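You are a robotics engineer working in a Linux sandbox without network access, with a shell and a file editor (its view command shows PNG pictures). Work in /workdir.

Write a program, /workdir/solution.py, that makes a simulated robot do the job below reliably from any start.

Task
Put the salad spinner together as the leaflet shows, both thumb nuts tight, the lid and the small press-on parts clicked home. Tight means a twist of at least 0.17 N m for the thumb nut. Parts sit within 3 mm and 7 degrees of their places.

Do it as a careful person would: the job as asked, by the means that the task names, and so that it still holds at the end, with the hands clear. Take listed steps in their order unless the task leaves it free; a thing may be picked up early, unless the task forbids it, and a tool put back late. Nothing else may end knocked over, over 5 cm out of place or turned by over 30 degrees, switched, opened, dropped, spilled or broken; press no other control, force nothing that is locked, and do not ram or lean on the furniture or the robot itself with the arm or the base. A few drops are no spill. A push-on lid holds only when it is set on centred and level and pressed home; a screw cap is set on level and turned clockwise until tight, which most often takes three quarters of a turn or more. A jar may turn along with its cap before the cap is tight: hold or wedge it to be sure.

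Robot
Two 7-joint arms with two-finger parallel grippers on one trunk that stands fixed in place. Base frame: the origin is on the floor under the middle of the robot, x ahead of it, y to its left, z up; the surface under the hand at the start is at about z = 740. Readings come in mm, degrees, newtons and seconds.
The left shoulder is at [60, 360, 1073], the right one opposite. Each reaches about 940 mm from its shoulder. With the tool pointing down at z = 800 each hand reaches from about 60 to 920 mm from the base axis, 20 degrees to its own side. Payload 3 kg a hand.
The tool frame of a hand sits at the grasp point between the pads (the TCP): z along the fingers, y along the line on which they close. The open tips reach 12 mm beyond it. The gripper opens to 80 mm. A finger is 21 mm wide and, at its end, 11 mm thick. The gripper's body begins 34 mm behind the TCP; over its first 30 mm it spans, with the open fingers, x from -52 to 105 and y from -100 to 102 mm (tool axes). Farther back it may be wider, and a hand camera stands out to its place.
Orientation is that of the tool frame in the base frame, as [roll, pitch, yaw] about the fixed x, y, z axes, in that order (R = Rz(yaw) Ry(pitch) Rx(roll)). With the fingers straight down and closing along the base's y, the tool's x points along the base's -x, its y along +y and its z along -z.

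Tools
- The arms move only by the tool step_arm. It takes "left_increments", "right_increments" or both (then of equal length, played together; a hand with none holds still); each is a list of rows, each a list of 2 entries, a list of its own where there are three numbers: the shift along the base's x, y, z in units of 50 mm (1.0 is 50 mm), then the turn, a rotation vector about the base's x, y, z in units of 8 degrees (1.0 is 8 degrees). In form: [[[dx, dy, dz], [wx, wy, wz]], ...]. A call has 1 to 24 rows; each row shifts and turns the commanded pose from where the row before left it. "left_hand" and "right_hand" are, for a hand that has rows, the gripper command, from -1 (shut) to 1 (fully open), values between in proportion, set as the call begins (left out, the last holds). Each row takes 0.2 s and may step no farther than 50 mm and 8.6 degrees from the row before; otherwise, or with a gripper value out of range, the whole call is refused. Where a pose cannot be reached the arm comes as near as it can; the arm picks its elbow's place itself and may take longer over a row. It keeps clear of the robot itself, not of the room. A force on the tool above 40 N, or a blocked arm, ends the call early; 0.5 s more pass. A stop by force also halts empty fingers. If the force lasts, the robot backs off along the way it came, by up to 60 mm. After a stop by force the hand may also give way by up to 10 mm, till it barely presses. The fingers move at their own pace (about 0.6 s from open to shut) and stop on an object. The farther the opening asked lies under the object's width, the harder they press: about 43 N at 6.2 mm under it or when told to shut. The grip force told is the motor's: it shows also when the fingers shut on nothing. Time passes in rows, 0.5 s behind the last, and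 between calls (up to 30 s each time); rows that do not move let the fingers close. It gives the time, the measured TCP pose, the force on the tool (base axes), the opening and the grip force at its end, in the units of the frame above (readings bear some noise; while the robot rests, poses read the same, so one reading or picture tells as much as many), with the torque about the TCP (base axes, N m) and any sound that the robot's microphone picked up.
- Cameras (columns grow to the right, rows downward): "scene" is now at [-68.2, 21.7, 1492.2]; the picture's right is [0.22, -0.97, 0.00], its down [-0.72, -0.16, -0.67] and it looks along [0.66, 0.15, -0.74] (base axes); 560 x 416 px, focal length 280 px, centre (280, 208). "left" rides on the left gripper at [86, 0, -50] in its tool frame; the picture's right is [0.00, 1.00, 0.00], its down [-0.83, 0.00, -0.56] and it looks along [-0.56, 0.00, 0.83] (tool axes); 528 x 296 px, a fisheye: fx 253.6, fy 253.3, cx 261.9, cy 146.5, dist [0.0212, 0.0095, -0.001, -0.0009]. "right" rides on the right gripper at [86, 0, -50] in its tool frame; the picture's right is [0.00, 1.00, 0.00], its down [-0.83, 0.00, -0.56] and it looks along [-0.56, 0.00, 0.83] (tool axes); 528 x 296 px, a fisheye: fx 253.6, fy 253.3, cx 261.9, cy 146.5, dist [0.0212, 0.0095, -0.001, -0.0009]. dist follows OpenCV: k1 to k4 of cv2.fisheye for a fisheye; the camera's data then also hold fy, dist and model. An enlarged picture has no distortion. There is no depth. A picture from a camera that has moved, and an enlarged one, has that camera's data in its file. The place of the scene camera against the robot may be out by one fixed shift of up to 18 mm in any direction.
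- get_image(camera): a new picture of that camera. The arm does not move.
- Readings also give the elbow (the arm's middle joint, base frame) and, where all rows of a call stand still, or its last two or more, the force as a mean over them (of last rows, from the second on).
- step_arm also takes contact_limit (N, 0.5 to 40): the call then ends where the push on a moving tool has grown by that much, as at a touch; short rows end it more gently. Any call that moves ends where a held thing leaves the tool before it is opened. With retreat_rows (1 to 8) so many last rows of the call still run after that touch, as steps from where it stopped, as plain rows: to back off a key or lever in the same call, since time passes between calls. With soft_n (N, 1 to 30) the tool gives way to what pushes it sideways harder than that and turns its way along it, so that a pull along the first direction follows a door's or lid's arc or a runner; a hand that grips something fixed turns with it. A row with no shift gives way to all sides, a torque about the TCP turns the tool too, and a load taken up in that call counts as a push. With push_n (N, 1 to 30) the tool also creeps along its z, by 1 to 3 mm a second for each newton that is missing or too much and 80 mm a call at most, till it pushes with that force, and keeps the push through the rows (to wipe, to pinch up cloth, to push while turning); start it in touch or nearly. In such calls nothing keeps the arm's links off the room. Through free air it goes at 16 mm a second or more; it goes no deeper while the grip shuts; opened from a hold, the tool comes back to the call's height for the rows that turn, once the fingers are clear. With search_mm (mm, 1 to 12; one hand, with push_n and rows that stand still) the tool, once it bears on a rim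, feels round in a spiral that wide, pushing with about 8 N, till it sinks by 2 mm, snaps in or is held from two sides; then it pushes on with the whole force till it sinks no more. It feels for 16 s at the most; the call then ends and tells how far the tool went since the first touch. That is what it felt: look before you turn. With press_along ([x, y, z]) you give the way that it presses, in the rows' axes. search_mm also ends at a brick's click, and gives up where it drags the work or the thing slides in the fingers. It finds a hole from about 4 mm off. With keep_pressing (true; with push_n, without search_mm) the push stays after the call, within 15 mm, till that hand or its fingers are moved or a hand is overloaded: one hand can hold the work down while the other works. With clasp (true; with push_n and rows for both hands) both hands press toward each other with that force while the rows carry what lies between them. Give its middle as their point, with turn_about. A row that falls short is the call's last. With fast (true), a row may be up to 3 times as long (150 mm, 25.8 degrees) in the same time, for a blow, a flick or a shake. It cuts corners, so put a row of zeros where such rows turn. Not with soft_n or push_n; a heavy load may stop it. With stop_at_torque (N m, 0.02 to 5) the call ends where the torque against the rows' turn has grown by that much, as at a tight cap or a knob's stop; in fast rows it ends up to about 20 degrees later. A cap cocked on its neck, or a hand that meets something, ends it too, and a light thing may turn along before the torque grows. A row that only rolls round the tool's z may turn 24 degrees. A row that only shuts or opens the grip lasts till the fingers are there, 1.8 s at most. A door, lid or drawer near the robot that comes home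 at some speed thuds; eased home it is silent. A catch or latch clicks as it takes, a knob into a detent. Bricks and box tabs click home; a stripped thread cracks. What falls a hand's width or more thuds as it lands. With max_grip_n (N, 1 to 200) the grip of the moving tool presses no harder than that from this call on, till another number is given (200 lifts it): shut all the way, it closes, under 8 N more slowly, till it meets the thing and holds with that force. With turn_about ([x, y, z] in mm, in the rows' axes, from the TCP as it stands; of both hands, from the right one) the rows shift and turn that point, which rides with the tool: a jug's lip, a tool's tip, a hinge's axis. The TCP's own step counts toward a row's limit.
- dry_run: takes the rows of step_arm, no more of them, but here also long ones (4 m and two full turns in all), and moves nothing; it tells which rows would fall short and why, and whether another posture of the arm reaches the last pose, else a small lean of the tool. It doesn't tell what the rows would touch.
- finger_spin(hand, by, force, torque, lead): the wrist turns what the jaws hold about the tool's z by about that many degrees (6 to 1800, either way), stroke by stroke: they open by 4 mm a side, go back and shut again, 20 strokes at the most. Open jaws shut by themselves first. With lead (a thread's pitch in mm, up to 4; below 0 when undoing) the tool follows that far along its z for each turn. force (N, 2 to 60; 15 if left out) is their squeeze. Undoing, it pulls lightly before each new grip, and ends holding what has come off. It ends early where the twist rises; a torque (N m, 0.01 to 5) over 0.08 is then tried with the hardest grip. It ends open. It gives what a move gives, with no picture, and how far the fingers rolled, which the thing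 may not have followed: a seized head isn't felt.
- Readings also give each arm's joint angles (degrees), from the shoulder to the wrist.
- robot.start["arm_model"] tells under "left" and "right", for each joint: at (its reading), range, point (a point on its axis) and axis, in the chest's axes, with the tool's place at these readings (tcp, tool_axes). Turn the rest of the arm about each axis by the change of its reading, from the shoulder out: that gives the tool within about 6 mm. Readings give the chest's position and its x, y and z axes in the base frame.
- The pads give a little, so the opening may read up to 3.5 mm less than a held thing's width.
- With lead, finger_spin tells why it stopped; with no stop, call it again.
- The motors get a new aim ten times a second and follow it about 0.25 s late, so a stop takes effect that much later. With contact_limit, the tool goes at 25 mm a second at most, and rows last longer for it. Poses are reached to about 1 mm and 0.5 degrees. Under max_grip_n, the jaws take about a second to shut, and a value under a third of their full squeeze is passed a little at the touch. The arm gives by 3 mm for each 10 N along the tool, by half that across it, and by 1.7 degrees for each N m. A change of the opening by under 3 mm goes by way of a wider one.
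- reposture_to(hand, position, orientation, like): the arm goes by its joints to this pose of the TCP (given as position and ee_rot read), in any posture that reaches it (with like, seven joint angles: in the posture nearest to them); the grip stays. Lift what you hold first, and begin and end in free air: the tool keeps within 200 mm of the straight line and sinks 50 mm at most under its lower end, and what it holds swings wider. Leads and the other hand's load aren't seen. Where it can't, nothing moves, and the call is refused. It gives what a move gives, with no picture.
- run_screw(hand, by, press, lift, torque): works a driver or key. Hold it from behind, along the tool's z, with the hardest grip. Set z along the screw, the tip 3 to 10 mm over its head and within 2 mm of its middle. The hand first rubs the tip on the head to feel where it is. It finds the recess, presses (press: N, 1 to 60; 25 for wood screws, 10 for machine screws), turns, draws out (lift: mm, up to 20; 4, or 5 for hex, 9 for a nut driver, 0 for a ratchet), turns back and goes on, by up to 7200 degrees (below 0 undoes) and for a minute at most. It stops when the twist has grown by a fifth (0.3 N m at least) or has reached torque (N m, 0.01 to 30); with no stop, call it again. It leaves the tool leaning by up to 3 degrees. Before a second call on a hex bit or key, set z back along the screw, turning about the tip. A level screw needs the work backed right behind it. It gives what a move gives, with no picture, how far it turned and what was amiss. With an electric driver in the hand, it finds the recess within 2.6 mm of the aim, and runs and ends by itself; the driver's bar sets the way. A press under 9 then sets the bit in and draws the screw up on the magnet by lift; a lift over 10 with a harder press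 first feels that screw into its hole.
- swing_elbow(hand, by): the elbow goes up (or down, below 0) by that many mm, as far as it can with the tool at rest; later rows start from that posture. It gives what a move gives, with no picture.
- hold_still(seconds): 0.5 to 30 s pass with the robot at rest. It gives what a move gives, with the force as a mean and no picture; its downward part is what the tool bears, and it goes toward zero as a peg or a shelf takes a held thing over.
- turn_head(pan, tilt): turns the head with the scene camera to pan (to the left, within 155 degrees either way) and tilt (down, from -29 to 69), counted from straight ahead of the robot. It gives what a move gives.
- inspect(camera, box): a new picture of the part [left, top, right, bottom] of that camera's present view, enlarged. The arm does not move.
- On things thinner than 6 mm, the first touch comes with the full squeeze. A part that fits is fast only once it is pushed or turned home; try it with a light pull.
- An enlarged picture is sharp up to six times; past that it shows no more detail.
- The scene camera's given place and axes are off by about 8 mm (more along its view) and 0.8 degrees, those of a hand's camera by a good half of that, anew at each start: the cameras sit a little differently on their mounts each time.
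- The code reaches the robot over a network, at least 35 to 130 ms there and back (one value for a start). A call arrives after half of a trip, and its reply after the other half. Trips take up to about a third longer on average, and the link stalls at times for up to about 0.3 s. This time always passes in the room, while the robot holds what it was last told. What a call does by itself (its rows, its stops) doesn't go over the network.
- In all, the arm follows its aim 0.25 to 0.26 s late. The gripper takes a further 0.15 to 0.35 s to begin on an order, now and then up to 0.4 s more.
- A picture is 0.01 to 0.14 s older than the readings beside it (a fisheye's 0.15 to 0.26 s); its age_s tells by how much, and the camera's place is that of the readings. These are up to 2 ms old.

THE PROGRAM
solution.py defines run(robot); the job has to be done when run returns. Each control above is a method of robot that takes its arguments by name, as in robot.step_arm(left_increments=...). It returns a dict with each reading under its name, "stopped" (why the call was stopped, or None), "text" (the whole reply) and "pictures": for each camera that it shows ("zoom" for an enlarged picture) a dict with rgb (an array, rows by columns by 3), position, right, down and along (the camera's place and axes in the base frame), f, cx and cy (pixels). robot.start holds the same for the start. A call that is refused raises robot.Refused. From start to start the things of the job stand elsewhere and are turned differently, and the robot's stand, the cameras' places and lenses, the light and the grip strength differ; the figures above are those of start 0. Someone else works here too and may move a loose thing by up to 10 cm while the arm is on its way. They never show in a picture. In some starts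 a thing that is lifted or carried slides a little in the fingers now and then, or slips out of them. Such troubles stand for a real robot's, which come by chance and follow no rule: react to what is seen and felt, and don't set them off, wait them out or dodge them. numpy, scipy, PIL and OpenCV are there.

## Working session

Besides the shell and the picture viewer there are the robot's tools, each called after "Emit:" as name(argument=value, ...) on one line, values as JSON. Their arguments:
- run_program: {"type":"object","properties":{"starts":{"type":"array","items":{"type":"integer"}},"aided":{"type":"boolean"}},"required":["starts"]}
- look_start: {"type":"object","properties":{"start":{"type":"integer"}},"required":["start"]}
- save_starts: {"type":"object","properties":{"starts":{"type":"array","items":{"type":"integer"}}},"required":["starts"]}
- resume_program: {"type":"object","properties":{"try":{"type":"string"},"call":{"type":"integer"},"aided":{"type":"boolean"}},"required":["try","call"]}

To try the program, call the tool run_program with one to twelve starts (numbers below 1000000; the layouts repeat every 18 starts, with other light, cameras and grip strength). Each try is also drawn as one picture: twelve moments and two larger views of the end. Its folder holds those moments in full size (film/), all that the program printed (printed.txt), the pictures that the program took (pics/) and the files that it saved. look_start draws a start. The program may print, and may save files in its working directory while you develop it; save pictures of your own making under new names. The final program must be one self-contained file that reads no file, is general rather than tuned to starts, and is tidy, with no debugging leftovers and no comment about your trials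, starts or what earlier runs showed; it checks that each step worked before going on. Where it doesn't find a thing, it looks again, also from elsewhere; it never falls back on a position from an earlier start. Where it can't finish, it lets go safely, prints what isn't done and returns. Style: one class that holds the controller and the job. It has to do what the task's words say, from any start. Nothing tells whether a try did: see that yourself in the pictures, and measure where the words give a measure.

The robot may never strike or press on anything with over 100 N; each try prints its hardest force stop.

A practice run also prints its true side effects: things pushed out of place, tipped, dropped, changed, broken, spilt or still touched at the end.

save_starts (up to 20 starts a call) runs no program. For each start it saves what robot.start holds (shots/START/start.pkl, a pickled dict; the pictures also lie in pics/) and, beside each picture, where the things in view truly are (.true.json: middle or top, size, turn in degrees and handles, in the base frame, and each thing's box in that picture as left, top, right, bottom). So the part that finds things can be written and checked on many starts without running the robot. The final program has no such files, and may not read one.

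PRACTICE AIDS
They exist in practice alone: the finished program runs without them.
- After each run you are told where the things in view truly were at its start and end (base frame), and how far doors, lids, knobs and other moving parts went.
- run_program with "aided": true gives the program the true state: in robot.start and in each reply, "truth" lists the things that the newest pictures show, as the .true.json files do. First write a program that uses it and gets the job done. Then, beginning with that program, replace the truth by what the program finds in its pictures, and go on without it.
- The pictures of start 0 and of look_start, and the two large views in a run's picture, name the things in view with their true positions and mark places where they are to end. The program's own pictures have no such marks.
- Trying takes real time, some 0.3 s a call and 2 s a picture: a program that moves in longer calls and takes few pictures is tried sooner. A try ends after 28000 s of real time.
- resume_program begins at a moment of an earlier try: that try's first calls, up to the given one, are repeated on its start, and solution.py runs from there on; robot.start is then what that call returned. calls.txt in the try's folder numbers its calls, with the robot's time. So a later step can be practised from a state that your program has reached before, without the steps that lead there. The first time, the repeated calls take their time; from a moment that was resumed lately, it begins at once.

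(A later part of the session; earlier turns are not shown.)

```bash
cd /workdir && sed -n 520,950p solution.py
```

```text
            'left': [(510, 150), (760, 150), (760, 390), (510, 390), (510, 620), (760, 620)]}
OUTLOOKS = ((10, 0), (25, 0), (50, -70), (90, 70))
REACH, WRIST_GAP = 704, 24
OFFSETS = ((0, 0), (0, 2), (0, 4), (0, 6.5), (4, 0), (-4, 0))
PITCHES = (-48, -40, -32, -24, -16, -8, 0, 8, 16, 24, 30)
FINGER = shape([[slab(width, outer - inner, z) + [0, (inner + outer) / 2, 0] for width, inner, outer, z in
                 ((22, 12, 28, -37), (22, 6, 15, -10), (22, -0.3, 15, -9.9), (22, -0.3, 13, 12.3))]])


def tool_pose(at, heading, pitch=0.0):
    """Fingers down, the camera toward heading; a pitch above 0 lowers the camera's side."""
    return pose(at, heading, pitch, 180)


def tool_angles(T):
    """The heading, the pitch and the roll of a tool pose."""
    return np.degrees([np.arctan2(T[1, 0], T[0, 0]), -np.arcsin(T[2, 0]), np.arctan2(-T[2, 1], -T[2, 2])])


def fingers(T, opening):
    return [(FINGER, T @ pose(yaw=side) @ pose((0, opening / 2, 0))) for side in (0, 180)]


def wrist_turn(hand, T):
    """How far the wrist is from the middle of its range at this pose."""
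    return wrap(yaw_of(T) - bearing(T[:3, 3] - SHOULDERS[hand]) - WRIST_MIDDLE[hand])


def stretch(hand, T):
    """The distance from the shoulder to the wrist at this pose."""
    back = SHOULDERS[hand] - (T[:3, 3] - 207 * T[:3, 2])
    along = back @ T[:3, 2]
    return np.hypot(along, norm(back - along * T[:3, 2]) - 88)


def reachable(hand, T, turn=148):
    return abs(wrist_turn(hand, T)) < turn and all(240 < stretch(hand, raised(T, by)) < REACH for by in (0, 990 - T[2, 3]))


def sheet(x0, x1, half, z, step):
    x, y = np.meshgrid(np.linspace(x0, x1, int((x1 - x0) / step) + 2), np.linspace(-half, half, int(2 * half / step) + 2))
    return np.c_[x.ravel(), y.ravel(), np.full(x.size, z)]


HAND = np.vstack([sheet(-29, 29, 102, -34, 6), sheet(-34, 34, 102, -41, 8), sheet(-40, 40, 80, -47, 10),
                  sheet(-53, -24, 22, -42, 7), sheet(-47, 47, 60, -55, 12), sheet(-54, 47, 70, -70, 14),
                  sheet(-45, 45, 102, -70, 14), sheet(-54, 47, 102, -100, 14), sheet(32, 80, 22, -82, 12),
                  carry(pose((94, 0, -62), pitch=-34), np.vstack([sheet(-14, 14, 15, z, 8) for z in (-14, 0, 14)])),
                  sheet(-20, 20, 95, -130, 16), *(circle(47, z, n=20) for z in (-112, -135, -160))])
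SLIDE = sheet(-12, 12, 25, -22, 6) - [0, 57, 0]


@cache
def finger_points(opening):
    one = np.vstack([sheet(-11, 11, thick / 2, z, 6) + [0, (opening + thick) / 2, 0]
                     for thick, z in ((13, 12.3), (14, 2), (15, -10), (21, -23), (28, -36))])
    return np.vstack([one, one * [1, -1, 1], SLIDE])


def wrist_points(hand, T):
    """Points under the wrist and the forearm, with the elbow up; each stands for a disc of radius WRIST_GAP."""
    flange, axis = carry(T, (0, 0, -207)), T[:3, 2]
    back = (SHOULDERS[hand] - flange) / norm(SHOULDERS[hand] - flange)
    rise = np.degrees(np.arccos(np.clip(stretch(hand, T) / 720, 0, 1)))
    forearm = carry(pose(yaw=bearing(back), pitch=-rise), (norm(back[:2]), 0, back[2]))
    hinge = np.cross(axis, forearm) / norm(np.cross(axis, forearm))
    spine = flange + 88 * np.cross(hinge, axis) + sheet(0, 160, 80, 0, 34)[:, :2] @ [forearm, hinge]
    return np.vstack([spine - 56 * UP, (spine[:, None] + circle(24, -32, n=6)).reshape(-1, 3)])


def clearance(points, discs, enough=12.0):
    """How far the points keep from the side or the top of every disc; height counts threefold."""
    least, most = points.min(0), points.max(0)
    outside = norm(discs[:, :2] - np.clip(discs[:, :2], least[:2], most[:2])) - discs[:, 2]
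    discs = discs[(outside < enough) & (discs[:, 3] > least[2] - enough / 3)]
    points = points[points[:, 2] < discs[:, 3].max(initial=0) + enough / 3]
    aside = cdist(points[:, :2], discs[:, :2]) - discs[:, 2]
    return np.maximum(aside, 3 * (points[:, 2:] - discs[:, 3])).min(initial=enough)


def tip_depth(pitch):
    """How far the fingers reach under the TCP at a pitch."""
    return polar(1, abs(pitch))[:2] @ [12.3, 11]


def grasps(name, P, pitches=PITCHES, offsets=OFFSETS):
    """The ways to hold a part where it rests, the plainest first; an offset is a shift (ahead, up) of the tool."""
    part, tilt, points = KINDS[name], lean_of(P), carry(P, KINDS[name].mesh.points)
    tips = carry(P, part.grip) - 12.3 * UP
    if tilt > 45:
        tips = np.r_[carry(P, max(17.5, part.grip[2] - 2) * UP)[:2], points[:, 2].min() + 2]
    holds = [(tips, heading, part.width) for heading in yaw_of(P) + np.array(part.headings)]
    if 45 < tilt < 135:
        along = bearing(P[:3, 2])
        holds = [(tips, along + turn, part.width) for turn in (0, 180)]
        holds += [(np.r_[middle_of(name, P)[:2], tips[2]], along + turn, np.ptp(points @ polar(1, along))) for turn in (90, 270)]
    options = [Record(cost=abs(pitch) / 12 + 0.5 * up + 0.8 * abs(ahead) + glare(heading), width=width, pitch=pitch,
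                      offset=(ahead, up), tool=tool_pose(at + polar(ahead, heading, tip_depth(pitch) + up), heading, pitch))
               for pitch in pitches for ahead, up in offsets for at, heading, width in holds
               if at[2] + up + polar(7, abs(pitch))[1] < points[:, 2].max() - 3.6]
    return sorted(options, key=lambda option: option.cost)


def put_downs(hand, name, held, spot, pitch):
    """The reachable poses of the tool and of its part for putting the part down on a spot."""
    level = tool_pose((0, 0, 0), 0, np.clip(pitch, PITCHES[0], PITCHES[-1]))
    lowest = min(carry(level @ held, KINDS[name].mesh.points)[:, 2].min(), -tip_depth(tool_angles(level)[1]) - 1)
    level = pose(-np.r_[middle_of(name, level @ held)[:2], lowest]) @ level
    for turn in sorted(range(-135, 136, 30), key=abs):
        T = pose(spot, bearing(spot - SHOULDERS[hand]) + WRIST_MIDDLE[hand] + turn) @ level
        if reachable(hand, T):
            yield T, T @ held


def crowding(room, least=-1.0):
    """A cost for having little room."""
    return np.inf if room < least else 0.8 * max(0.0, 9 - room) + 10 * max(0.0, 1.5 - room)


def glare(heading):
    """A cost for looking toward the window."""
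    return max(0.0, -np.cos(np.radians(heading))) ** 2


# ---------------------------------------------------------------- finding things in pictures from above

def tints(view):
    """Each pixel's brightness, redness and yellowness against those of the table."""
    r, g, b = np.log(cv2.GaussianBlur(view.rgb, (0, 0), 1).astype(np.float32) + 8).transpose(2, 0, 1)
    tint = np.dstack([(r + g + b) / 3, r - g, g - b])
    some, wood = tint[::4, ::4].reshape(-1, 3), WOOD
    for width in (0.3, 0.2, 0.15):
        weight = np.exp(-norm((some - wood) / [3 * width, width, width]) ** 2)
        wood = (weight @ some + 50 * wood) / (weight.sum() + 50)
    return (tint - wood).astype(np.float32)


def likeness(view, points, *wanted):
    """How like the nearest of the wanted tints the picture is at some points (0 to 1)."""
    if not hasattr(view, 'tint'):
        view.tint = tints(view)
    tint = sample(view.tint, project(view, points))
    spreads = [[w[3], *(0.09 + 0.1 * np.abs(w[1:3] + WOOD[1:]))] for w in wanted]
    return np.max([np.exp(-0.5 * norm((tint - w[:3]) / s) ** 2) for w, s in zip(wanted, spreads)], 0)


def unhidden(view, points, blinds=()):
    """Which points lie in the picture and clear of the blinds' outlines."""
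    covered = np.zeros(view.rgb.shape[:2], np.uint8)
    for mesh, T in [*view.blinds, *blinds]:
        outline = cv2.convexHull(np.clip(project(view, carry(T, mesh.points)), -3000, 3000).astype(np.int32))
        cv2.fillConvexPoly(covered, outline, 1)
    at = project(view, points)
    return within(view, at) & (sample(covered, at) == 0)


def mosaic(views, points, *wanted):
    """The likeness of some points to the wanted tints, as a mean over the pictures that show them."""
    seen = [unhidden(view, points) for view in views]
    return sum(s * likeness(view, points, *wanted) for s, view in zip(seen, views)) / (sum(seen) + 0.01)


def level_grid(centre, half, step, z):
    span = np.arange(-half, half + step / 2, step)
    x, y = np.meshgrid(span + centre[0], span + centre[1])
    return np.dstack([x, y, np.full_like(x, z)])


def rings_round(middle, radii, n=32):
    return np.multiply.outer(radii, circle(1, n=n)) + middle


def round_spots(view, ring):
    """The roundish outlines of that size (least and greatest radius, height), each as (clearness, middle)."""
    least, most, height = ring
    step = 1 if most < 40 else 2
    grid = level_grid(on_level(view, view.centre, TABLE), 260, step, TABLE + height)
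    tone = sample(cv2.GaussianBlur(view.tone, (0, 0), 0.5 * step), project(view, grid))
    gx, gy = (cv2.Sobel(tone, cv2.CV_32F, *d) / 8 for d in ((1, 0), (0, 1)))
    xx, xy, yy = np.sum(gx * gx, 2), np.sum(gx * gy, 2), np.sum(gy * gy, 2)
    scale, total = (unhidden(view, grid) / (xx + yy + 0.045 ** 2)).astype(np.float32), 0
    for angle in range(0, 180, 15):
        c, s = map(float, polar(1, angle)[:2])
        across = (c * c * xx + 2 * c * s * xy + s * s * yy) * scale
        across = np.pad(across * across * across, most)
        for side in (-1, 1):
            corners = [(most + round(r * s), most + round(r * c)) for r in side * np.arange(least, most + 1, step) / step]
            total = total + reduce(np.maximum, (across[i:i + len(grid), k:k + len(grid)] for i, k in corners)) / 24
    total = cv2.GaussianBlur(total, (0, 0), 1.5)
    peaks = (total == cv2.dilate(total, np.ones((21, 21)))) & (total > 0.3)
    return list(zip(total[peaks], grid[peaks]))


def by_colour(views, part, yaws, lift=0.0, region=lambda x, y: True):
    """The pose at which a large thing's outline holds most of its colour, and its surroundings least."""
    grid, options = level_grid((650, 150), 750, 5, TABLE + lift + part.ring[2]), []
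    ground = mosaic(views, grid, *{WOOD_TINT, TRAY_TINT} - {part.tint})
    votes = (mosaic(views, grid, part.tint) - ground) * region(grid[..., 0], grid[..., 1])
    half = int(part.radius / 5) + 6
    for yaw in yaws:
        inside = np.zeros((2 * half + 1,) * 2, np.uint8)
        outline = carry(pose(yaw=yaw), part.mesh.points)[:, :2] / 5 + half
        cv2.fillConvexPoly(inside, cv2.convexHull(outline.round().astype(np.int32)), 1)
        around = cv2.dilate(inside, np.ones((7, 7))) - inside
        match = cv2.filter2D(votes, -1, inside / inside.sum() - around / around.sum(), borderType=cv2.BORDER_CONSTANT)
        options.append((match.max(), yaw, grid.reshape(-1, 3)[match.argmax()]))
    _, yaw, at = max(options, key=lambda option: option[0])
    return pose((*at[:2], TABLE), yaw)


def leaflet_in(views, tray):
    """The pose of the leaflet, which stands behind the tray and faces the robot."""
    T = by_colour(views, LEAFLET, range(-21, 22, 3), 0, lambda x, y: (x > tray[0, 3] + TRAY_HALF[0]) & (y > tray[1, 3] - 250))
    fits = [fit(views, LEAFLET.mesh, T @ pose((0, y, 0)), [10, 20, 0, 0, 0, 3], reaches=(16, 10, 5, 3)) for y in (-25, 0, 25)]
    return max(fits, key=lambda f: f.score).pose


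def large_thing(views, name, tray=None, lift=0.0):
    """The best fit of the tray, the bowl, the basket, the cover or the lid, which may be lifted by the bowl."""
    part, fits = KINDS[name], []
    if name in ('bowl', 'basket'):
        spots = sorted((spot for view in views for spot in round_spots(view, part.ring)), key=lambda spot: -spot[0])
        guesses = [pose((*at[:2], TABLE)) for _, at in spots[:4]]
    else:
        guesses = [by_colour(views, part, range(0, 1 if name == 'lid' else 360, 5), lift)]
    for T in guesses:
        T[2, 3] = lift + (TABLE if tray is None else floor_at(tray, T[:3, 3]))
        turns = (0, 180) if name == 'tray' else (0,)
        if name in MARKS:
            radius, z = MARKS[name]
            marked = mosaic(views, rings_round(T[:3, 3] + z * UP, radius + np.arange(-6, 7, 3), 180), MARK_TINT).sum(0)
            marked = ndimage.uniform_filter1d(marked, 5, mode='wrap')
            peaks = [k for k in np.argsort(-marked) if marked[k] == ndimage.maximum_filter1d(marked, 15, mode='wrap')[k]]
            turns = [2 * k + turn for k in peaks[:3 if name == 'lid' else 1] for turn in (85, 90, 95)]
        shown = [unhidden(view, carry(T, part.mesh.points)[None]).mean() for view in views]
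        best = [view for view, share in zip(views, shown) if share >= 0.8 * max(shown)]
        fits += [fit(best, part.mesh, T @ pose(yaw=turn), [8, 8, 0, 0, 0, 4], reaches=(14, 9, 5, 3, 2)) for turn in turns]
    return max(fits, key=lambda f: f.score, default=Record(score=0.0))


def floor_at(tray, at):
    return TABLE + TRAY_FLOOR * np.all(np.abs(carry(inv(tray), (*at[:2], 0))[:2]) < TRAY_HALF)


def middle_of(name, T):
    return carry(T, KINDS[name].height / 2 * UP)


def resting(name, at, yaw, tilt=0.0, spin=0.0):
    """The pose of a part that rests on the level at[2], with its middle over at."""
    T = pose(yaw=yaw, pitch=tilt) @ pose(yaw=spin)
    return pose(at - np.r_[middle_of(name, T)[:2], carry(T, KINDS[name].mesh.points)[:, 2].min(initial=0)]) @ T


def spins(name):
    return np.arange(0, KINDS[name].period or 1, 6 if name in TEETH or KINDS[name].radius > 60 else 10)


def refit(view, name, at, radius, tilt=0, count=400):
    """The best fit of a part that rests at a tilt near a point, turned in any way."""
    guesses = [resting(name, at, yaw, tilt) for yaw in (range(0, 360, 15) if tilt % 180 else spins(name))]
    return locate(view, KINDS[name].mesh, guesses, radius, [4, 4, 0, 0, 0, 8], keep=2, count=count)


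def propped(view, name, at):
    """The best fit of a part near a point that rests on another thing, wholly or with one side."""
    guesses = [resting(name, at + 12 * UP, spin) for spin in spins(name)]
    guesses += [resting(name, at, side, tilt, spin) for side in range(0, 360, 45) for tilt in (7, 15) for spin in spins(name)]
    return locate(view, KINDS[name].mesh, guesses, 9, [4, 4, 4, 5, 5, 8], keep=8, count=240)


def colouring(view, part, at):
    """How well a place shows a part's colour, with table or tray on every side of it (0 to 1)."""
    radius = part.discs[0, 2]
    own = likeness(view, rings_round(at, np.linspace(0.2, 0.9, 5) * radius), part.tint).mean()
    ground = likeness(view, rings_round(at, radius + np.array([14, 19, 24])), WOOD_TINT, TRAY_TINT).mean(0)
    worst_side = ndimage.uniform_filter1d(ground, len(ground) // 2, mode='wrap').min()
    return min(1.0, 0.1 + 2 * own) * min(1.0, 0.1 + 2.5 * ground.mean(), 0.1 + 4 * worst_side)


def judged(views, name, at, radius=9):
    """The best fit of a small part near a point, standing or lying, with its worth over the pictures."""
    part, best = KINDS[name], Record(worth=0.0)
    for tilt in (0, *part.rests):
        if best.worth < 0.8:
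            f = refit(views[0], name, at, radius, tilt, 160)
            fits = [f] + [fit([view], part.mesh, f.pose, [3, 3, 0, 0, 0, 3], count=160) for view in views[1:]]
            colours = [colouring(view, part, middle_of(name, f.pose)) for view in views]
            worth = np.mean([g.score for g in fits]) * np.mean(colours) ** 0.5 * (0.9 if tilt else 1)
            best = worthiest([best, Record(name=name, pose=f.pose, worth=worth)])
    return best


def covers(name, T):
    """The discs (middle, radius) that a small part takes up."""
    return [(carry(T, (x, y, KINDS[name].height / 2)), r) for x, y, r, _ in KINDS[name].discs]


def is_taken(at, taken):
    return any(norm(at[:2] - middle[:2]) < radius + 4 for middle, radius in taken)


def worthiest(fits):
    return max(fits, key=lambda f: f.worth)


def overlap(f, g):
    return any(is_taken(middle_of(a.name, a.pose), covers(b.name, b.pose)) for a, b in ((f, g), (g, f)))


def small_things(views, wanted, known, leaflet, empty):
    """Fits of the wanted small parts, away from the known things and from the places known to be empty.

    Each thing that is seen gets a row with its fit as every wanted part; the names go where they fit best in sum.
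    """
    tray, large = known['tray'], [(LEAFLET.mesh, leaflet)]
    large += [(KINDS[name].mesh, T) for name, T in known.items() if 60 < KINDS[name].radius < 150]
    taken = [(carry(tray, (x, y, 0)), r) for x, y, r in HOLDERS] + [(at, 6) for at in empty]
    taken += [disc for name, T in known.items() if KINDS[name].radius < 60 for disc in covers(name, T)]
    spots, tried, sure, table = [], [], [], []
    for ring in {KINDS[name].ring for name in wanted}:
        fitting = [name for name in wanted if KINDS[name].ring == ring]
        for view in views:
            spots += [(clearness * max(colouring(view, KINDS[name], at) for name in fitting), at, fitting)
                      for clearness, at in round_spots(view, ring)]
    for _, at, fitting in sorted(spots, key=lambda spot: -spot[0]):
        outline = rings_round(at, [KINDS[fitting[0]].ring[1]])
        shown = sorted((view for view in views if unhidden(view, outline, large).mean() > 0.75),
                       key=lambda view: norm(at - view.pose[:3, 3]))[:3]
        if not shown or is_taken(at, taken + tried + sure):
            continue
        colours = {name: np.mean([colouring(view, KINDS[name], at) for view in shown]) for name in fitting}
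        fits = {name: judged(shown, name, np.r_[at[:2], floor_at(tray, at)])
                for name in fitting if colours[name] > max(0.15, 0.4 * max(colours.values()))}
        row = [fits.get(name, Record(worth=0.0)) for name in wanted]
        best = worthiest(row)
        if best.worth > 0.4 and not is_taken(middle_of(best.name, best.pose), taken):
            twins = [other for other in table if overlap(worthiest(other), best)]
            table = [other for other in table if not overlap(worthiest(other), best)]
            table.append([worthiest(column) for column in zip(row, *twins)])
            sure += covers(best.name, best.pose) if best.worth > 0.55 else []
        tried.append((at, 6))
        if len(tried) >= len(wanted) + 9:
            break
    worths = np.array([[f.worth for f in row] for row in table]).reshape(-1, len(wanted))
    return [table[i][k] for i, k in zip(*linear_sum_assignment(-worths)) if worths[i, k] > 0.4]


def shows_colour(view, name, T):
    """A factor, from 0.5 to 1, for how much of a part's colour there is at its pose."""
    radii = np.linspace(0.3, 0.8, 4) * KINDS[name].discs[0, 2]
    return min(1.0, 0.5 + 2 * likeness(view, rings_round(middle_of(name, T), radii), KINDS[name].tint).mean())


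def on_top(view, name, lid, covered, taken):
    """The best fit of a small part that rests on the lid or on its cover, away from the taken places."""
    part, cover, best = KINDS[name], discs_of('cover', lid), Record(worth=0.0)

    def level(at):
        return lid[2, 3] + LID_TOP + COVER_TOP * (covered and clearance(at[None] * [1, 1, 0], cover) < 0)

    for spot in carry(lid, [at for at in level_grid((0, 0), 80, 40, 0).reshape(-1, 3) if norm(at) < 100]):
        for z in {level(at) for at in circle(25, n=8) + spot}:
            for f in (refit(view, name, np.r_[spot[:2], z], 28, tilt, 160) for tilt in (0, *part.rests)):
                at = middle_of(name, f.pose)
                f.worth = f.score * shows_colour(view, name, f.pose) * min(1.0, f.seen / 80)
                if level(at) == z and norm((at - lid[:3, 3])[:2]) < 100 and all(norm((at - other)[:2]) > 14 for other in taken):
                    best = worthiest([best, f])
    return best


def turned_by_key(view, bowl):
    """The bowl's pose, turned to where its key shows clearly on the rim."""
    mesh = shape([bowl_key()])
    fits = [locate(view, mesh, [bowl @ pose(yaw=side + turn) for turn in range(0, 30, 2)], 1, [0.5, 0.5, 0, 0, 0, 3],
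                   keep=2, count=100) for side in range(0, 360, 30)]
    f = max(fits, key=lambda f: f.score * (f.seen > 40))
    return pose(bowl[:3, 3], bearing(carry(f.pose, KEY_AT) - bowl[:3, 3]) + 90) if f.score > 0.5 else bowl


def is_capped(view, bush):
    """Whether the bowl's pin bears the bush, whose top is evenly brighter than the floor round it."""
    top, floor = (sample(view.tone, project(view, rings_round(carry(bush, 15 * UP), radii))).mean(2)
                  for radii in (np.arange(1, 7), (22, 26)))
    return np.percentile(top, 15) > np.median(floor) + 0.05


def near_home(view, name, home):
    """The best fit of a part that has come down on its seat, where it may be caught too high or askew."""
    part = KINDS[name]
    if name == 'bush':
        f = locate(view, part.mesh, [home], 2, [1, 1, 1, 0, 0, 0])
        return Record(pose=f.pose, worth=f.score * is_capped(view, f.pose))
    if part.radius > 60:
        guesses = [raised(home, by) @ pose(yaw=turn) for by in (0, 12, 24) for turn in range(-24, 25, 8)]
        f = locate(view, part.mesh, guesses, 45, [5, 5, 8, 6, 6, 6], keep=6)
        return Record(pose=f.pose, worth=f.score)
    lies = ((0, 0), (4, 8), (8, 16), (14, 10)) if name == 'crank' else [(by, 0) for by in range(0, SEATS[name].entry, 4)]
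    guesses = [raised(home, by) @ pose(yaw=turn, pitch=tilt) for by, tilt in lies for turn in range(0, part.period or 1, 8)]
    f = locate(view, part.mesh, guesses, 3, [1, 1, 3, 3, 3, 4], keep=5)
    return Record(pose=f.pose, worth=f.score * shows_colour(view, name, f.pose))


def calibrated(views, name, T):
    """The fit of a part and of the camera's place on the hand, from pictures taken round the part."""
    mesh = KINDS[name].mesh
    fits = [locate(view, mesh, [T], 20, [6, 6, 12, 0, 0, 3], keep=2) for view in views]
    slopes, misses = [np.c_[np.zeros((3, 3)), 0.05 * np.eye(3)]], [np.zeros(3)]
    for view, f in zip(views, fits):
        slopes.append(f.score * np.c_[np.eye(3), -view.pose[:3, :3]] * [1, 1, 0, 1, 1, 1])
        misses.append(f.score * between(T, f.pose)[:3])
    start = np.linalg.lstsq(np.vstack(slopes), np.concatenate(misses), rcond=None)[0]
    moved = [Record(**{**vars(view), 'pose': view.pose @ pose(start[3:])}) for view in views]
    T = stepped(T, np.r_[start[:3], 0, 0, np.median([between(T, f.pose)[5] for f in fits])])
    f = fit(moved, mesh, T, [8, 8, 0, 0, 0, 3], (), (20, 14, 9, 5, 3, 2, 2), 500, [5, 5, 6, 0.5, 0.5, 0.5])
    f.mount = pose(start[3:]) @ f.mount
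    return f


# ---------------------------------------------------------------- the controller and the job

TROUBLES = (RuntimeError, LookupError, ValueError)


class SpinnerJob:
    """Puts the salad spinner together.

    The left hand assembles; the right one brings far parts within its reach.
    A step that does not work raises RuntimeError; the part is then looked for again and the step repeated.
    """
```

```bash
cd /workdir && sed -n 950,1380p solution.py
```

```text
    def __init__(self, robot):
        self.robot, self.now, self.clicks = robot, robot.start, 0
        self.things, self.fitted, self.held, self.to_do = {}, ['bowl'], {}, list(SEATS)
        self.ground = self.leaflet = None
        self.seatable, self.missed, self.empty, self.deadline = {}, [], [], 0.0
        self.correction, self.lens, self.mount = {}, {}, {}
        for hand in SHOULDERS:
            self.correction[hand] = np.eye(4)
            self.lens[hand] = view_of(robot.start['pictures'][hand], np.eye(4))
            self.mount[hand] = inv(self.tool(hand)) @ self.lens[hand].given

    # ------------------------------------------------------------ moving

    def call(self, control, **arguments):
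        try:
            reply = getattr(self.robot, control)(**arguments)
        except self.robot.Refused as refusal:
            raise RuntimeError(f'{control} was refused: {refusal}') from refusal
        self.now = {**self.now, **reply}
        self.clicks += str(reply.get('heard')).count('snap') - str(reply.get('heard')).count('pop')
        return reply

    def clicked(self, name):
        """Whether a part has clicked; clicks counts those heard beyond the fitted parts', less the pops."""
        return SEATS[name].clicks and self.clicks > 0

    def tool(self, hand):
        return pose(self.now[hand + '_position'], *self.now[hand + '_ee_rot'][::-1])

    def opening(self, hand):
        return self.now[hand + '_gripper_width']

    def play(self, hand, steps, opening=None, **options):
        """Run steps (shift and turn); False if they ended at a touch or a twist that was asked for."""
        if opening is not None:
            options[hand + '_hand'] = float(np.clip(opening / 40 - 1, -1, 1))
        rows = [[list(map(float, s[:3] / 50)), list(map(float, s[3:] / 8))] for s in np.array(steps, float)]
        for first in range(0, len(rows), 24):
            stopped = self.call('step_arm', **{hand + '_increments': rows[first:first + 24]}, **options)['stopped']
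            if hand in self.held and self.opening(hand) < self.held[hand].width - 5:
                raise RuntimeError(f'the {self.held.pop(hand).name} slipped out of the fingers')
            if stopped and not options.keys() & {'contact_limit', 'stop_at_torque', 'push_n'}:
                raise RuntimeError(f'the {hand} arm was stopped: {stopped}')
            if stopped:
                return False
        return True

    def go(self, hand, *goals, stride=40.0, rest=0, **options):
        """Move through some poses, the wrist turning within its range."""
        ends, steps = [], []
        for T in (self.tool(hand), *goals):
            heading = bearing(T[:3, 3] - SHOULDERS[hand]) + WRIST_MIDDLE[hand] + wrist_turn(hand, T)
            ends.append(np.r_[T[:3, 3], heading, tool_angles(T)[1:]])
        for start, end in zip(ends, ends[1:]):
            count = int(max(norm((end - start)[:3]) / stride, np.abs(end - start)[3:].sum() / 8.4)) + 1
            poses = [pose(p[:3], *p[3:]) @ pose(roll=180) for p in np.linspace(start, end, count + 1)]
            steps += [between(a, b) for a, b in zip(poses, poses[1:])]
        return self.play(hand, steps + [np.zeros(6)] * rest, **options)

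    def roll(self, by, stride, **options):
        """Turn the upright left tool clockwise."""
        rows = int(abs(by) / stride) + 1
        return self.play('left', [np.r_[0, 0, 0, -UP * by / rows]] * rows, **options)

    def settle(self, hand, goal, tolerance):
        """Close in on a pose, unless something presses on the hand."""
        for _ in range(10):
            error = between(self.tool(hand), goal)
            there = norm(error[:2]) < tolerance and abs(error[2]) < 3 * tolerance and norm(error[3:]) < 1.5 * tolerance
            if there or norm(np.array(self.now[hand + '_force'])) > 8:
                return
            rows = int(max(norm(error[:3]) / 40, norm(error[3:]) / 8)) + 1
            self.play(hand, [(0.8 if rows == 1 else 1 / rows) * error] * rows)

    def squeeze(self, hand, opening, **options):
        self.play(hand, [np.zeros(6)], opening, **options)

    def over_all(self, hand):
        """The height at which the hand, with what it holds, passes over everything."""
        hang = KINDS[self.held[hand].name].grip[2] + 10 if hand in self.held else 20
        return max([TABLE + 110, *(discs_of(*thing)[:, 3].max() for thing in self.things.items())]) + hang + 25

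    def lift_elbow(self, hand):
        """Bring the elbow back up where it has swung aside, which would lead the arm to a joint's limit."""
        for _ in range(3):
            if 20 < abs(self.now[hand + '_joint angles'][2]) < 90:
                with suppress(RuntimeError):
                    self.call('swing_elbow', hand=hand, by=200)

    def travel(self, hand, goal, opening=None, rest=2):
        """Go up, across and down to a pose, the last part feeling for anything in the way."""
        if hand not in self.held and self.opening(hand) > 5 and self.now[hand + '_finger_force'] > 5:
            self.squeeze(hand, self.opening(hand) + 10)
        here, height = self.tool(hand), self.over_all(hand)
        if here[2, 3] < height - 30:
            self.go(hand, raised(here, 30), stride=15)
        above = raised(goal, max(0, height - goal[2, 3]))
        self.go(hand, raised(here, max(0, height - here[2, 3])), above, opening=opening, rest=rest * (goal[2, 3] >= height))
        self.lift_elbow(hand)
        if goal[2, 3] < height:
            if norm(between(self.tool(hand), above)[:3]) > 20:
                raise RuntimeError(f'the {hand} arm fell short')
            discs = self.obstacles()
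            near = discs[norm(discs[:, :2] - goal[:2, 3]) < discs[:, 2] + 220]
            free = raised(goal, max(0, height - discs[:, 3].max() + max(near[:, 3], default=TABLE) - 15 - goal[2, 3]))
            self.go(hand, free, stride=30, rest=rest * (free[2, 3] <= goal[2, 3]))
            if free[2, 3] > goal[2, 3] and not self.go(hand, goal, stride=10, rest=rest, contact_limit=4):
                raise RuntimeError(f'something is in the way of the {hand} hand')

    def park(self, hand):
        side = np.sign(SHOULDERS[hand][1])
        goal = tool_pose((600, 620 * side, 1090), 180 - 90 * side)
        if norm(between(self.tool(hand), goal)[:3]) > 30:
            self.travel(hand, goal, rest=0)
        if norm(between(self.tool(hand), goal)[:3]) > 30 or abs(self.now[hand + '_joint angles'][2]) > 90:
            self.go(hand, raised(self.tool(hand), 1090 - self.tool(hand)[2, 3]))
            self.call('reposture_to', hand=hand, position=goal[:3, 3].tolist(), orientation=[180, 0, float(yaw_of(goal))],
                      like=[-25 * float(side), 10, 0, 105, 0, 65, -45])
            self.lift_elbow(hand)

    def take_turn(self, hand):
        for other in SHOULDERS.keys() - {hand}:
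            self.park(other)

    # ------------------------------------------------------------ looking

    def picture(self, hand, point, size):
        """An enlarged picture that spans about that size round a point."""
        local = carry(inv(self.tool(hand) @ self.mount[hand] @ self.correction[hand]), point)
        half = float(np.clip(self.lens[hand].f[0] * np.arctan(size / 2 / norm(local)), 44, 147))
        u, v = np.clip(pixels(self.lens[hand], local), half, np.array(self.lens[hand].rgb.shape[1::-1]) - half)
        reply = self.call('inspect', camera=hand, box=[int(u - half), int(v - half), int(u + half), int(v + half)])
        view = view_of(reply['pictures']['zoom'], self.correction[hand], fingers(self.tool(hand), self.opening(hand)))
        view.hand = hand
        return view

    def viewpoint(self, hand, point, distance, heading, slant, off=34.0):
        """The tool pose from which the camera sees the point from that side, slanting from the vertical."""
        T = tool_pose((0, 0, 0), heading, slant - off)
        eye = point + polar(distance * np.sin(np.radians(slant)), heading, distance * np.cos(np.radians(slant)))
        return pose(eye - carry(T, self.mount[hand][:3, 3])) @ T

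    def from_above(self, hand, places, turn=10, level=TABLE):
        views = []
        self.take_turn(hand)
        for x, y in places:
            point = np.array([x, y, level])
            heading = bearing(point - SHOULDERS[hand]) + turn * np.sign(SHOULDERS[hand][1])
            self.travel(hand, self.viewpoint(hand, point, 330, heading, 10), None if hand in self.held else 80)
            views.append(self.picture(hand, point, 1000))
        return views

    def overview(self, turn=10, shift=0):
        return [view for hand in LOOKOUTS for view in self.from_above(hand, np.add(LOOKOUTS[hand], shift), turn)]

    def calibrate(self, hand, name, views):
        """Find how the hand's camera sits on its mount, from pictures all round a large part."""
        for turn in (30, 60, 90):
            self.things[name] = large_thing([view for view in views if view.hand == hand], name, self.things['tray']).pose
            point, poses, close = carry(self.things[name], (0, 0, 20)), [], []
            for heading in bearing(point - SHOULDERS[hand]) + WRIST_MIDDLE[hand] + np.arange(-140, 141, 10):
                options = (self.viewpoint(hand, point, 140 + KINDS[name].radius, heading, slant, 31) for slant in (38, 30, 22, 14))
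                poses += [T for T in options if reachable(hand, T) and self.room(hand, T, 80) > 10][:1]
            self.take_turn(hand)
            for k in np.linspace(0, len(poses) - 1, 4).round().astype(int) if poses else ():
                if not close:
                    self.travel(hand, raised(poses[k], 60), rest=0)
                self.go(hand, poses[k], stride=48, rest=2)
                close.append(self.picture(hand, point, 2.15 * KINDS[name].radius))
            f = calibrated(close, name, self.things[name]) if close else Record(score=0.0)
            if f.score > 0.5:
                self.correction[hand] = self.correction[hand] @ f.mount
                return
            views[:] = self.overview(turn)
        raise RuntimeError(f'the {name} was not found')

    def survey(self):
        """Calibrate the cameras and find every thing."""
        views = self.overview()
        self.things['tray'] = large_thing(views, 'tray').pose
        self.leaflet = leaflet_in(views, self.things['tray'])
        self.calibrate('left', 'lid', views)
        self.calibrate('right', 'cover', views)
        for view in views:
            view.pose = view.given @ self.correction[view.hand]
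        self.find(list(KINDS), views)
        self.leaflet = leaflet_in(views, self.things['tray'])
        outlines = [carry(T, KINDS[name].mesh.points)[:, :2] for name, T in self.things.items()]
        self.ground = cv2.convexHull(np.vstack(outlines).astype(np.float32))

    @property
    def frame(self):
        """The part by which the spinner as a whole is seen."""
        return 'lid' if 'lid' in self.fitted else 'bowl'

    def loose(self):
        return [name for name in KINDS if name not in self.fitted + [held.name for held in self.held.values()]]

    def note(self, name, T):
        """Note where a thing is; with a fitted one the whole spinner has moved."""
        if name in self.fitted and name in self.things:
            moved = T @ inv(self.things[name])
            self.things.update({other: moved @ self.things[other] for other in self.fitted})
        self.things[name] = T

    def identify(self, names, views, least=0.0):
        """Note where the pictures show the named things; gives the names of those that they don't show."""
        missing, small = [], [name for name in names if KINDS[name].radius < 60]
        for name in (name for name in KINDS if name in names and name not in small):
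            f = large_thing(views, name, self.things['tray'], SEATS[name].at[2] if name in self.fitted[1:] else 0)
            if f.score > 0.36:
                self.note(name, f.pose)
            else:
                missing.append(name)
        known = {name: T for name, T in self.things.items() if name not in small}
        fits = small_things(views, small, known, self.leaflet, self.empty) if small else ()
        found = {f.name: f.pose for f in fits if f.worth > least}
        self.things.update(found)
        return missing + [name for name in small if name not in found]

    def look_on_top(self, name):
        """Look for a part in or on the spinner; False if it is not there."""
        part, point = KINDS[name], carry(self.things['bowl'], 100 * UP)
        self.take_turn('left')
        self.travel('left', self.viewpoint('left', point, 245, bearing(point - SHOULDERS['left']) + 10, 20), 80)
        view = self.picture('left', point, 240)
        with suppress(RuntimeError):
            self.follow(view)
        view.blinds += self.blinds(name)
        home, stays = self.homes(name)[0][1], name == 'bush' or part.radius > 60
        f = near_home(view, name, home) if stays or name in ('crank', *PRESS_ONS) else Record(worth=0.0)
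        if f.worth < 0.6 and not stays:
            taken = [self.things[other][:3, 3] for other in self.fitted[3:] if other in LOOK_ALIKES]
            f = on_top(view, name, self.things['lid'], 'cover' in self.fitted, taken + self.empty)
        if f.worth > 0.45:
            self.things[name] = f.pose
            if name in ('bush', *NUTS) and norm((f.pose - home)[:2, 3]) < 5:
                self.fitted.append(name)
        return f.worth > 0.45

    def find(self, names, views, others=()):
        """Find things in the pictures, or else on the spinner or from other sides; the others are noted if they show."""
        missing = [name for name in self.identify([*names, *others], views, 0.58) if name in names]
        if self.frame not in missing and self.to_do[0] in missing and self.look_on_top(self.to_do[0]):
            missing.remove(self.to_do[0])
        for outlook in (None, *OUTLOOKS[1:]):
            if missing:
                alike = [name for name in self.loose() if name in LOOK_ALIKES and set(missing) & set(LOOK_ALIKES)]
                unseen = self.identify([*dict.fromkeys(missing + alike)], self.overview(*outlook) if outlook else views)
                missing = [name for name in missing if name in unseen]
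        if missing:
            self.empty.clear()
            raise RuntimeError('not found: ' + ', '.join(missing))

    def blinds(self, but):
        """The fitted and the held parts, as things that can hide another."""
        poses = {name: self.things[name] for name in self.fitted[3:]}
        poses.update({held.name: self.tool(hand) @ held.pose for hand, held in self.held.items()})
        return [(KINDS[name].mesh, T) for name, T in poses.items() if name != but]

    def examine(self, hand, name, clearest):
        """Look closely at a loose part; False if it is not as it was thought to be.

        It may be a look-alike, unless that one has been seen more clearly elsewhere; clearest keeps those scores.
        """
        part, was = KINDS[name], self.things[name]
        view = self.picture(hand, middle_of(name, was), 2 * part.radius + 90)
        at = middle_of(name, was)
        at[2] = was[2, 3] if self.on_spinner(was) else floor_at(self.things['tray'], at)
        if carry(was, part.mesh.points)[:, 2].min() > TABLE + 6:
            fits = {(name, 0): locate(view, part.mesh, [was], 6, [2, 2, 3, 4, 4, 6], self.blinds(name))}
        else:
            rivals = [other for other in LOOK_ALIKES if name in LOOK_ALIKES and other not in self.fitted]
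            fits = {(other, tilt): refit(view, other, at, 9, tilt) for other in {name, *rivals} for tilt in (0, *KINDS[other].rests)}
        seen, tilt = max((key for key in fits if key[0] == name or fits[key].score > clearest.get(key[0], 0)),
                         key=lambda key: fits[key].score + 0.08 * (key[0] == name) + 0.08 * (abs(key[1] - lean_of(was)) < 20))
        f = fits[seen, tilt]
        if f.score < 0.56 and not part.rests:
            g = propped(view, name, at)
            f = g if g.score > max(0.45, f.score + 0.12) else f
        if f.score < 0.35:
            self.empty.append(middle_of(name, self.things.pop(name)))
            raise RuntimeError(f'the {name} is no longer where it was')
        self.things[name], self.things[seen], clearest[seen] = self.things[seen], f.pose, f.score
        turned = wrap(yaw_of(f.pose) - yaw_of(was), 360 / TEETH.get(name, 1)) * bool(part.period)
        return seen == name and norm((f.pose - was)[:3, 2]) < (0.3 if part.rests else 0.1) and abs(turned) < 8

    def follow(self, view):
        """Measure anew the spinner as a whole, which may have slid or turned about the tool."""
        frame, pivot = self.frame, pose(self.now['left_position'])
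        mesh, was, blinds, spread = KINDS[frame].mesh, self.things[frame], self.blinds(frame), [3, 3, 0, 0, 0, 3]
        best = locate(view, mesh, [was], 8, spread, blinds, keep=2)
        for wide in (False, True) if frame == 'lid' else ():
            if wide and best.score < 0.55:
                guesses = [pivot @ pose(yaw=turn) @ inv(pivot) @ was for turn in range(-90, 21, 6)]
                guesses += [was @ pose(yaw=turn) for turn in range(0, 360, 8)]
                f = locate(view, mesh, guesses, 14, spread, blinds, keep=3)
                best = f if f.score > best.score + 0.08 else best
            if best.score < 0.7:
                f = locate(view, mesh, [best.pose @ pose(yaw=turn) for turn in range(-12, 13, 3)], 2, spread, blinds)
                best = max(best, f, key=lambda f: f.score)
        if best.score < (0.36 if frame == 'lid' else 0.25):
            raise RuntimeError('the spinner is no longer where it was')
        self.note(frame, best.pose)

    def measure_seat(self, view, host):
        """Measure the key, the square or the pin that a part is to go on."""
        mesh, turns = DETAILS.get(host, (KINDS[host].mesh, range(-32, 33, 4)))
        play, guesses = 3 if host == 'bowl' else 0.5, [self.things[host] @ pose(yaw=turn) for turn in turns]
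        f = locate(view, mesh, guesses, play + 0.5, [play, play, 0, 0, 0, 4], self.blinds(host), keep=4)
        if host == 'bowl':
            if f.score < 0.3:
                raise RuntimeError('the bowl is no longer where it was')
            self.note(host, turned_by_key(view, f.pose))
        elif f.score > 0.3 and f.seen > 150:
            self.things[host] = f.pose

    def sight_seat(self, host):
        """Look from close by at the bowl's key or at a square shaft, whose turn decides how to take the next part."""
        aside, distance = (-15, 215) if host == 'bowl' else (0, 170)
        point = carry(self.things[host], (0, aside, KINDS[host].height))
        headings = sorted(yaw_of(self.things['bowl']) - 90 + np.arange(0, 360, 30), key=glare)
        poses = [self.viewpoint('left', point, distance, heading, 18) for heading in headings]
        self.take_turn('left')
        self.travel('left', max(poses, key=lambda T: reachable('left', T) and self.room('left', T, 80) > 5), 80)
        view = self.picture('left', point, 400)
        if host != 'bowl':
            self.follow(view)
        self.measure_seat(view, host)

    def measure_hold(self, hand, view):
        """Measure how the part sits between the fingers, in which it may have slid down."""
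        held = self.held[hand]
        part, T = KINDS[held.name], self.tool(hand)
        turns = [1, 1, 3 if part.period else 0]
        f = locate(view, part.mesh, [T @ held.taken], 3, [1, 1, 0.4, *turns], axes=T[:3, :2].T)
        slid = locate(view, part.mesh, [raised(T @ held.taken, -6)], 3.5, [0.4, 0.4, 2, *turns], axes=(T[:3, 1], UP))
        f = slid if slid.score > 1.2 * f.score else f
        if f.score > 0.3:
            held.pose = inv(T) @ f.pose

    # ------------------------------------------------------------ planning

    def on_spinner(self, P):
        return norm((P - self.things['bowl'])[:2, 3]) < 100 and P[2, 3] > TABLE + 5

    def obstacles(self, but=None):
        return np.vstack([discs_of(name, T) for name, T in self.things.items() if name != but])

    def room(self, hand, T, opening, name=None, P=None, others=None):
        """The room that the arm has at a pose, while it handles a part at pose P."""
        others = self.obstacles(name) if others is None else others
        body, wrist = carry(T, HAND), wrist_points(hand, T)
        tips, own = carry(T, finger_points(opening) if opening else [-36 * UP]), discs_of(name, P) if name else others[:0]
        x, y, z = carry(inv(self.leaflet), np.vstack([wrist, body, tips])).T
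        off_leaflet = np.max([np.abs(x) - 96.5 * (1 - z / 265), np.abs(y) - 210, z - 265], 0) - 4
        off_leaflet[:len(wrist)] -= WRIST_GAP
        every, ungripped = np.vstack([others, own]), own[norm(own[:, :2] - T[:2, 3]) > own[:, 2] + 7]
        return min(off_leaflet.min(), 3 * (min(body[:, 2].min(), wrist[:, 2].min()) - TABLE - 2), clearance(body, every),
                   clearance(wrist, every + [0, 0, WRIST_GAP, 0]), clearance(tips, np.vstack([others, ungripped])))

    def risk(self, hand, way, name, P, others):
        """A cost for a grasp that has little room, with the fingers open or shut, or that is like one that has failed."""
        T, in_bowl = way.tool, name == 'basket' and self.on_spinner(P)
        room = self.room(hand, T, None if in_bowl else way.width + 10, name, P, others)
        room = room if in_bowl else min(room, clearance(carry(T, finger_points(way.width)), others))
        failures = sum(norm((T - failed)[:3, 3]) < 25 and np.sum(T[:3, :3] * failed[:3, :3]) > 2.6 for failed in self.missed)
        return crowding(room) + 10 * failures

    def homes(self, name):
        """The poses in which a part may end, each as (cost, pose)."""
        host = self.things[SEATS[name].host]
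        at = carry(pose(host[:3, 3], yaw_of(host)), SEATS[name].at)
        driver = {'idler gear': 'small gear', 'large gear': 'idler gear'}.get(name)
        if driver:
            yaws = meshing_yaw(driver, self.things[driver], name, at) + np.arange(0, 360, 360 / TEETH[name])
        else:
            yaws = yaw_of(host) + np.arange(0, 360, {'lid': 360, 'cover': 360, 'small gear': 90, 'crank': 90}.get(name, 10))
        if name == 'crank':
            yaws = [yaw for yaw in yaws if stretch('left', tool_pose(at + polar(CRANK_ARM, yaw, 30), 0)) < REACH - 10] or yaws
        period = {'large gear': 90, 'crank': 360}.get(name)
        return [(abs(wrap(yaw - yaw_of(self.things['lid']) - 90, period)) / 10 if period else 0, pose(at, yaw)) for yaw in yaws]

    def stroke(self, name):
        """The first and the last turn of the wrist in the longest clockwise stroke that has room on a nut."""
        at, others = carry(self.homes(name)[0][1], KINDS[name].grip), self.obstacles(name)
        turns, middle = np.arange(STROKE / 2, -STROKE / 2 - 1, -5), bearing(at - SHOULDERS['left']) + WRIST_MIDDLE['left']
        runs = ndimage.label([clearance(carry(tool_pose(at, middle + turn), SLIDE), others) > 6 for turn in turns])[0]
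        return turns[runs == 1 + np.argmax(np.bincount(runs)[1:])][[0, -1]]

    def seating(self, name, held, near=None, least=-np.inf, turn=157):
        """The left tool's best pose for putting a held part home, with at least that room and within that turn of the wrist."""
        seat, best, first = SEATS[name], Record(cost=np.inf), self.stroke(name)[0] if name in NUTS else None
        opening = None if seat.host == 'bowl' else KINDS[name].width + 7
        for cost, home in self.homes(name):
            T = home @ inv(held)
            if near is not None:
                cost += abs(wrap(yaw_of(T) - yaw_of(near)))
            elif name in NUTS:
                cost += abs(wrist_turn('left', T) - first + 5) / 5
            else:
                cost += glare(yaw_of(T)) + max(0, abs(wrist_turn('left', T)) - 140) / 2
            if cost < best.cost and reachable('left', T, turn):
                rooms = (self.room('left', raised(T, by), opening, name, raised(home, by)) for by in (seat.short, seat.short + 4))
                room = next(rooms)
                if room > -1 or next(rooms) > -1:
                    best = min(best, Record(cost=cost + crowding(room, least), tool=T, home=home), key=lambda option: option.cost)
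        return best

    def can_seat(self, name, held):
        key = tuple(np.round(held[:3, 0 if KINDS[name].period else 2:], 1).flat)
        if key not in self.seatable:
            self.seatable[key] = self.seating(name, held, least=1.5, turn=148).cost < np.inf
        return self.seatable[key]

    def spots(self, hand, name, P):
        """Free places on the table or the tray within a hand's reach and the left one's, the roomiest first."""
        part, discs = KINDS[name], self.obstacles(name)
        grid = np.vstack([P[:3, 3], level_grid((550, 200), 500, 20, 0).reshape(-1, 3)])
        needed = discs[:, 2] + np.maximum(min(part.radius, 70) + 10, np.where(discs[:, 3] > TABLE + 36, 110, 40))
        slack = np.minimum((cdist(grid[:, :2], discs[:, :2]) - needed).min(1), 10)
        fits = (slack > -60) & (norm((grid - SHOULDERS[hand])[:, :2]) < 780)
        fits &= np.abs(norm((grid - SHOULDERS['left'])[:, :2]) - 570) < (190 if part.radius < 60 else 290)
        order = np.argsort(0.03 * norm((grid - grid[0])[:, :2]) - slack)
        return [np.r_[grid[k, :2], floor_at(self.things['tray'], grid[k])] for k in order[fits[order]]
                if cv2.pointPolygonTest(self.ground, tuple(grid[k, :2]), True) > 0.6 * part.radius][:60]

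    def may_release(self, hand, T, width, name, P, others):
        return clearance(carry(P, KINDS[name].mesh.points), others) > 8 and self.room(hand, T, width + 14, name, P, others) > 4
```

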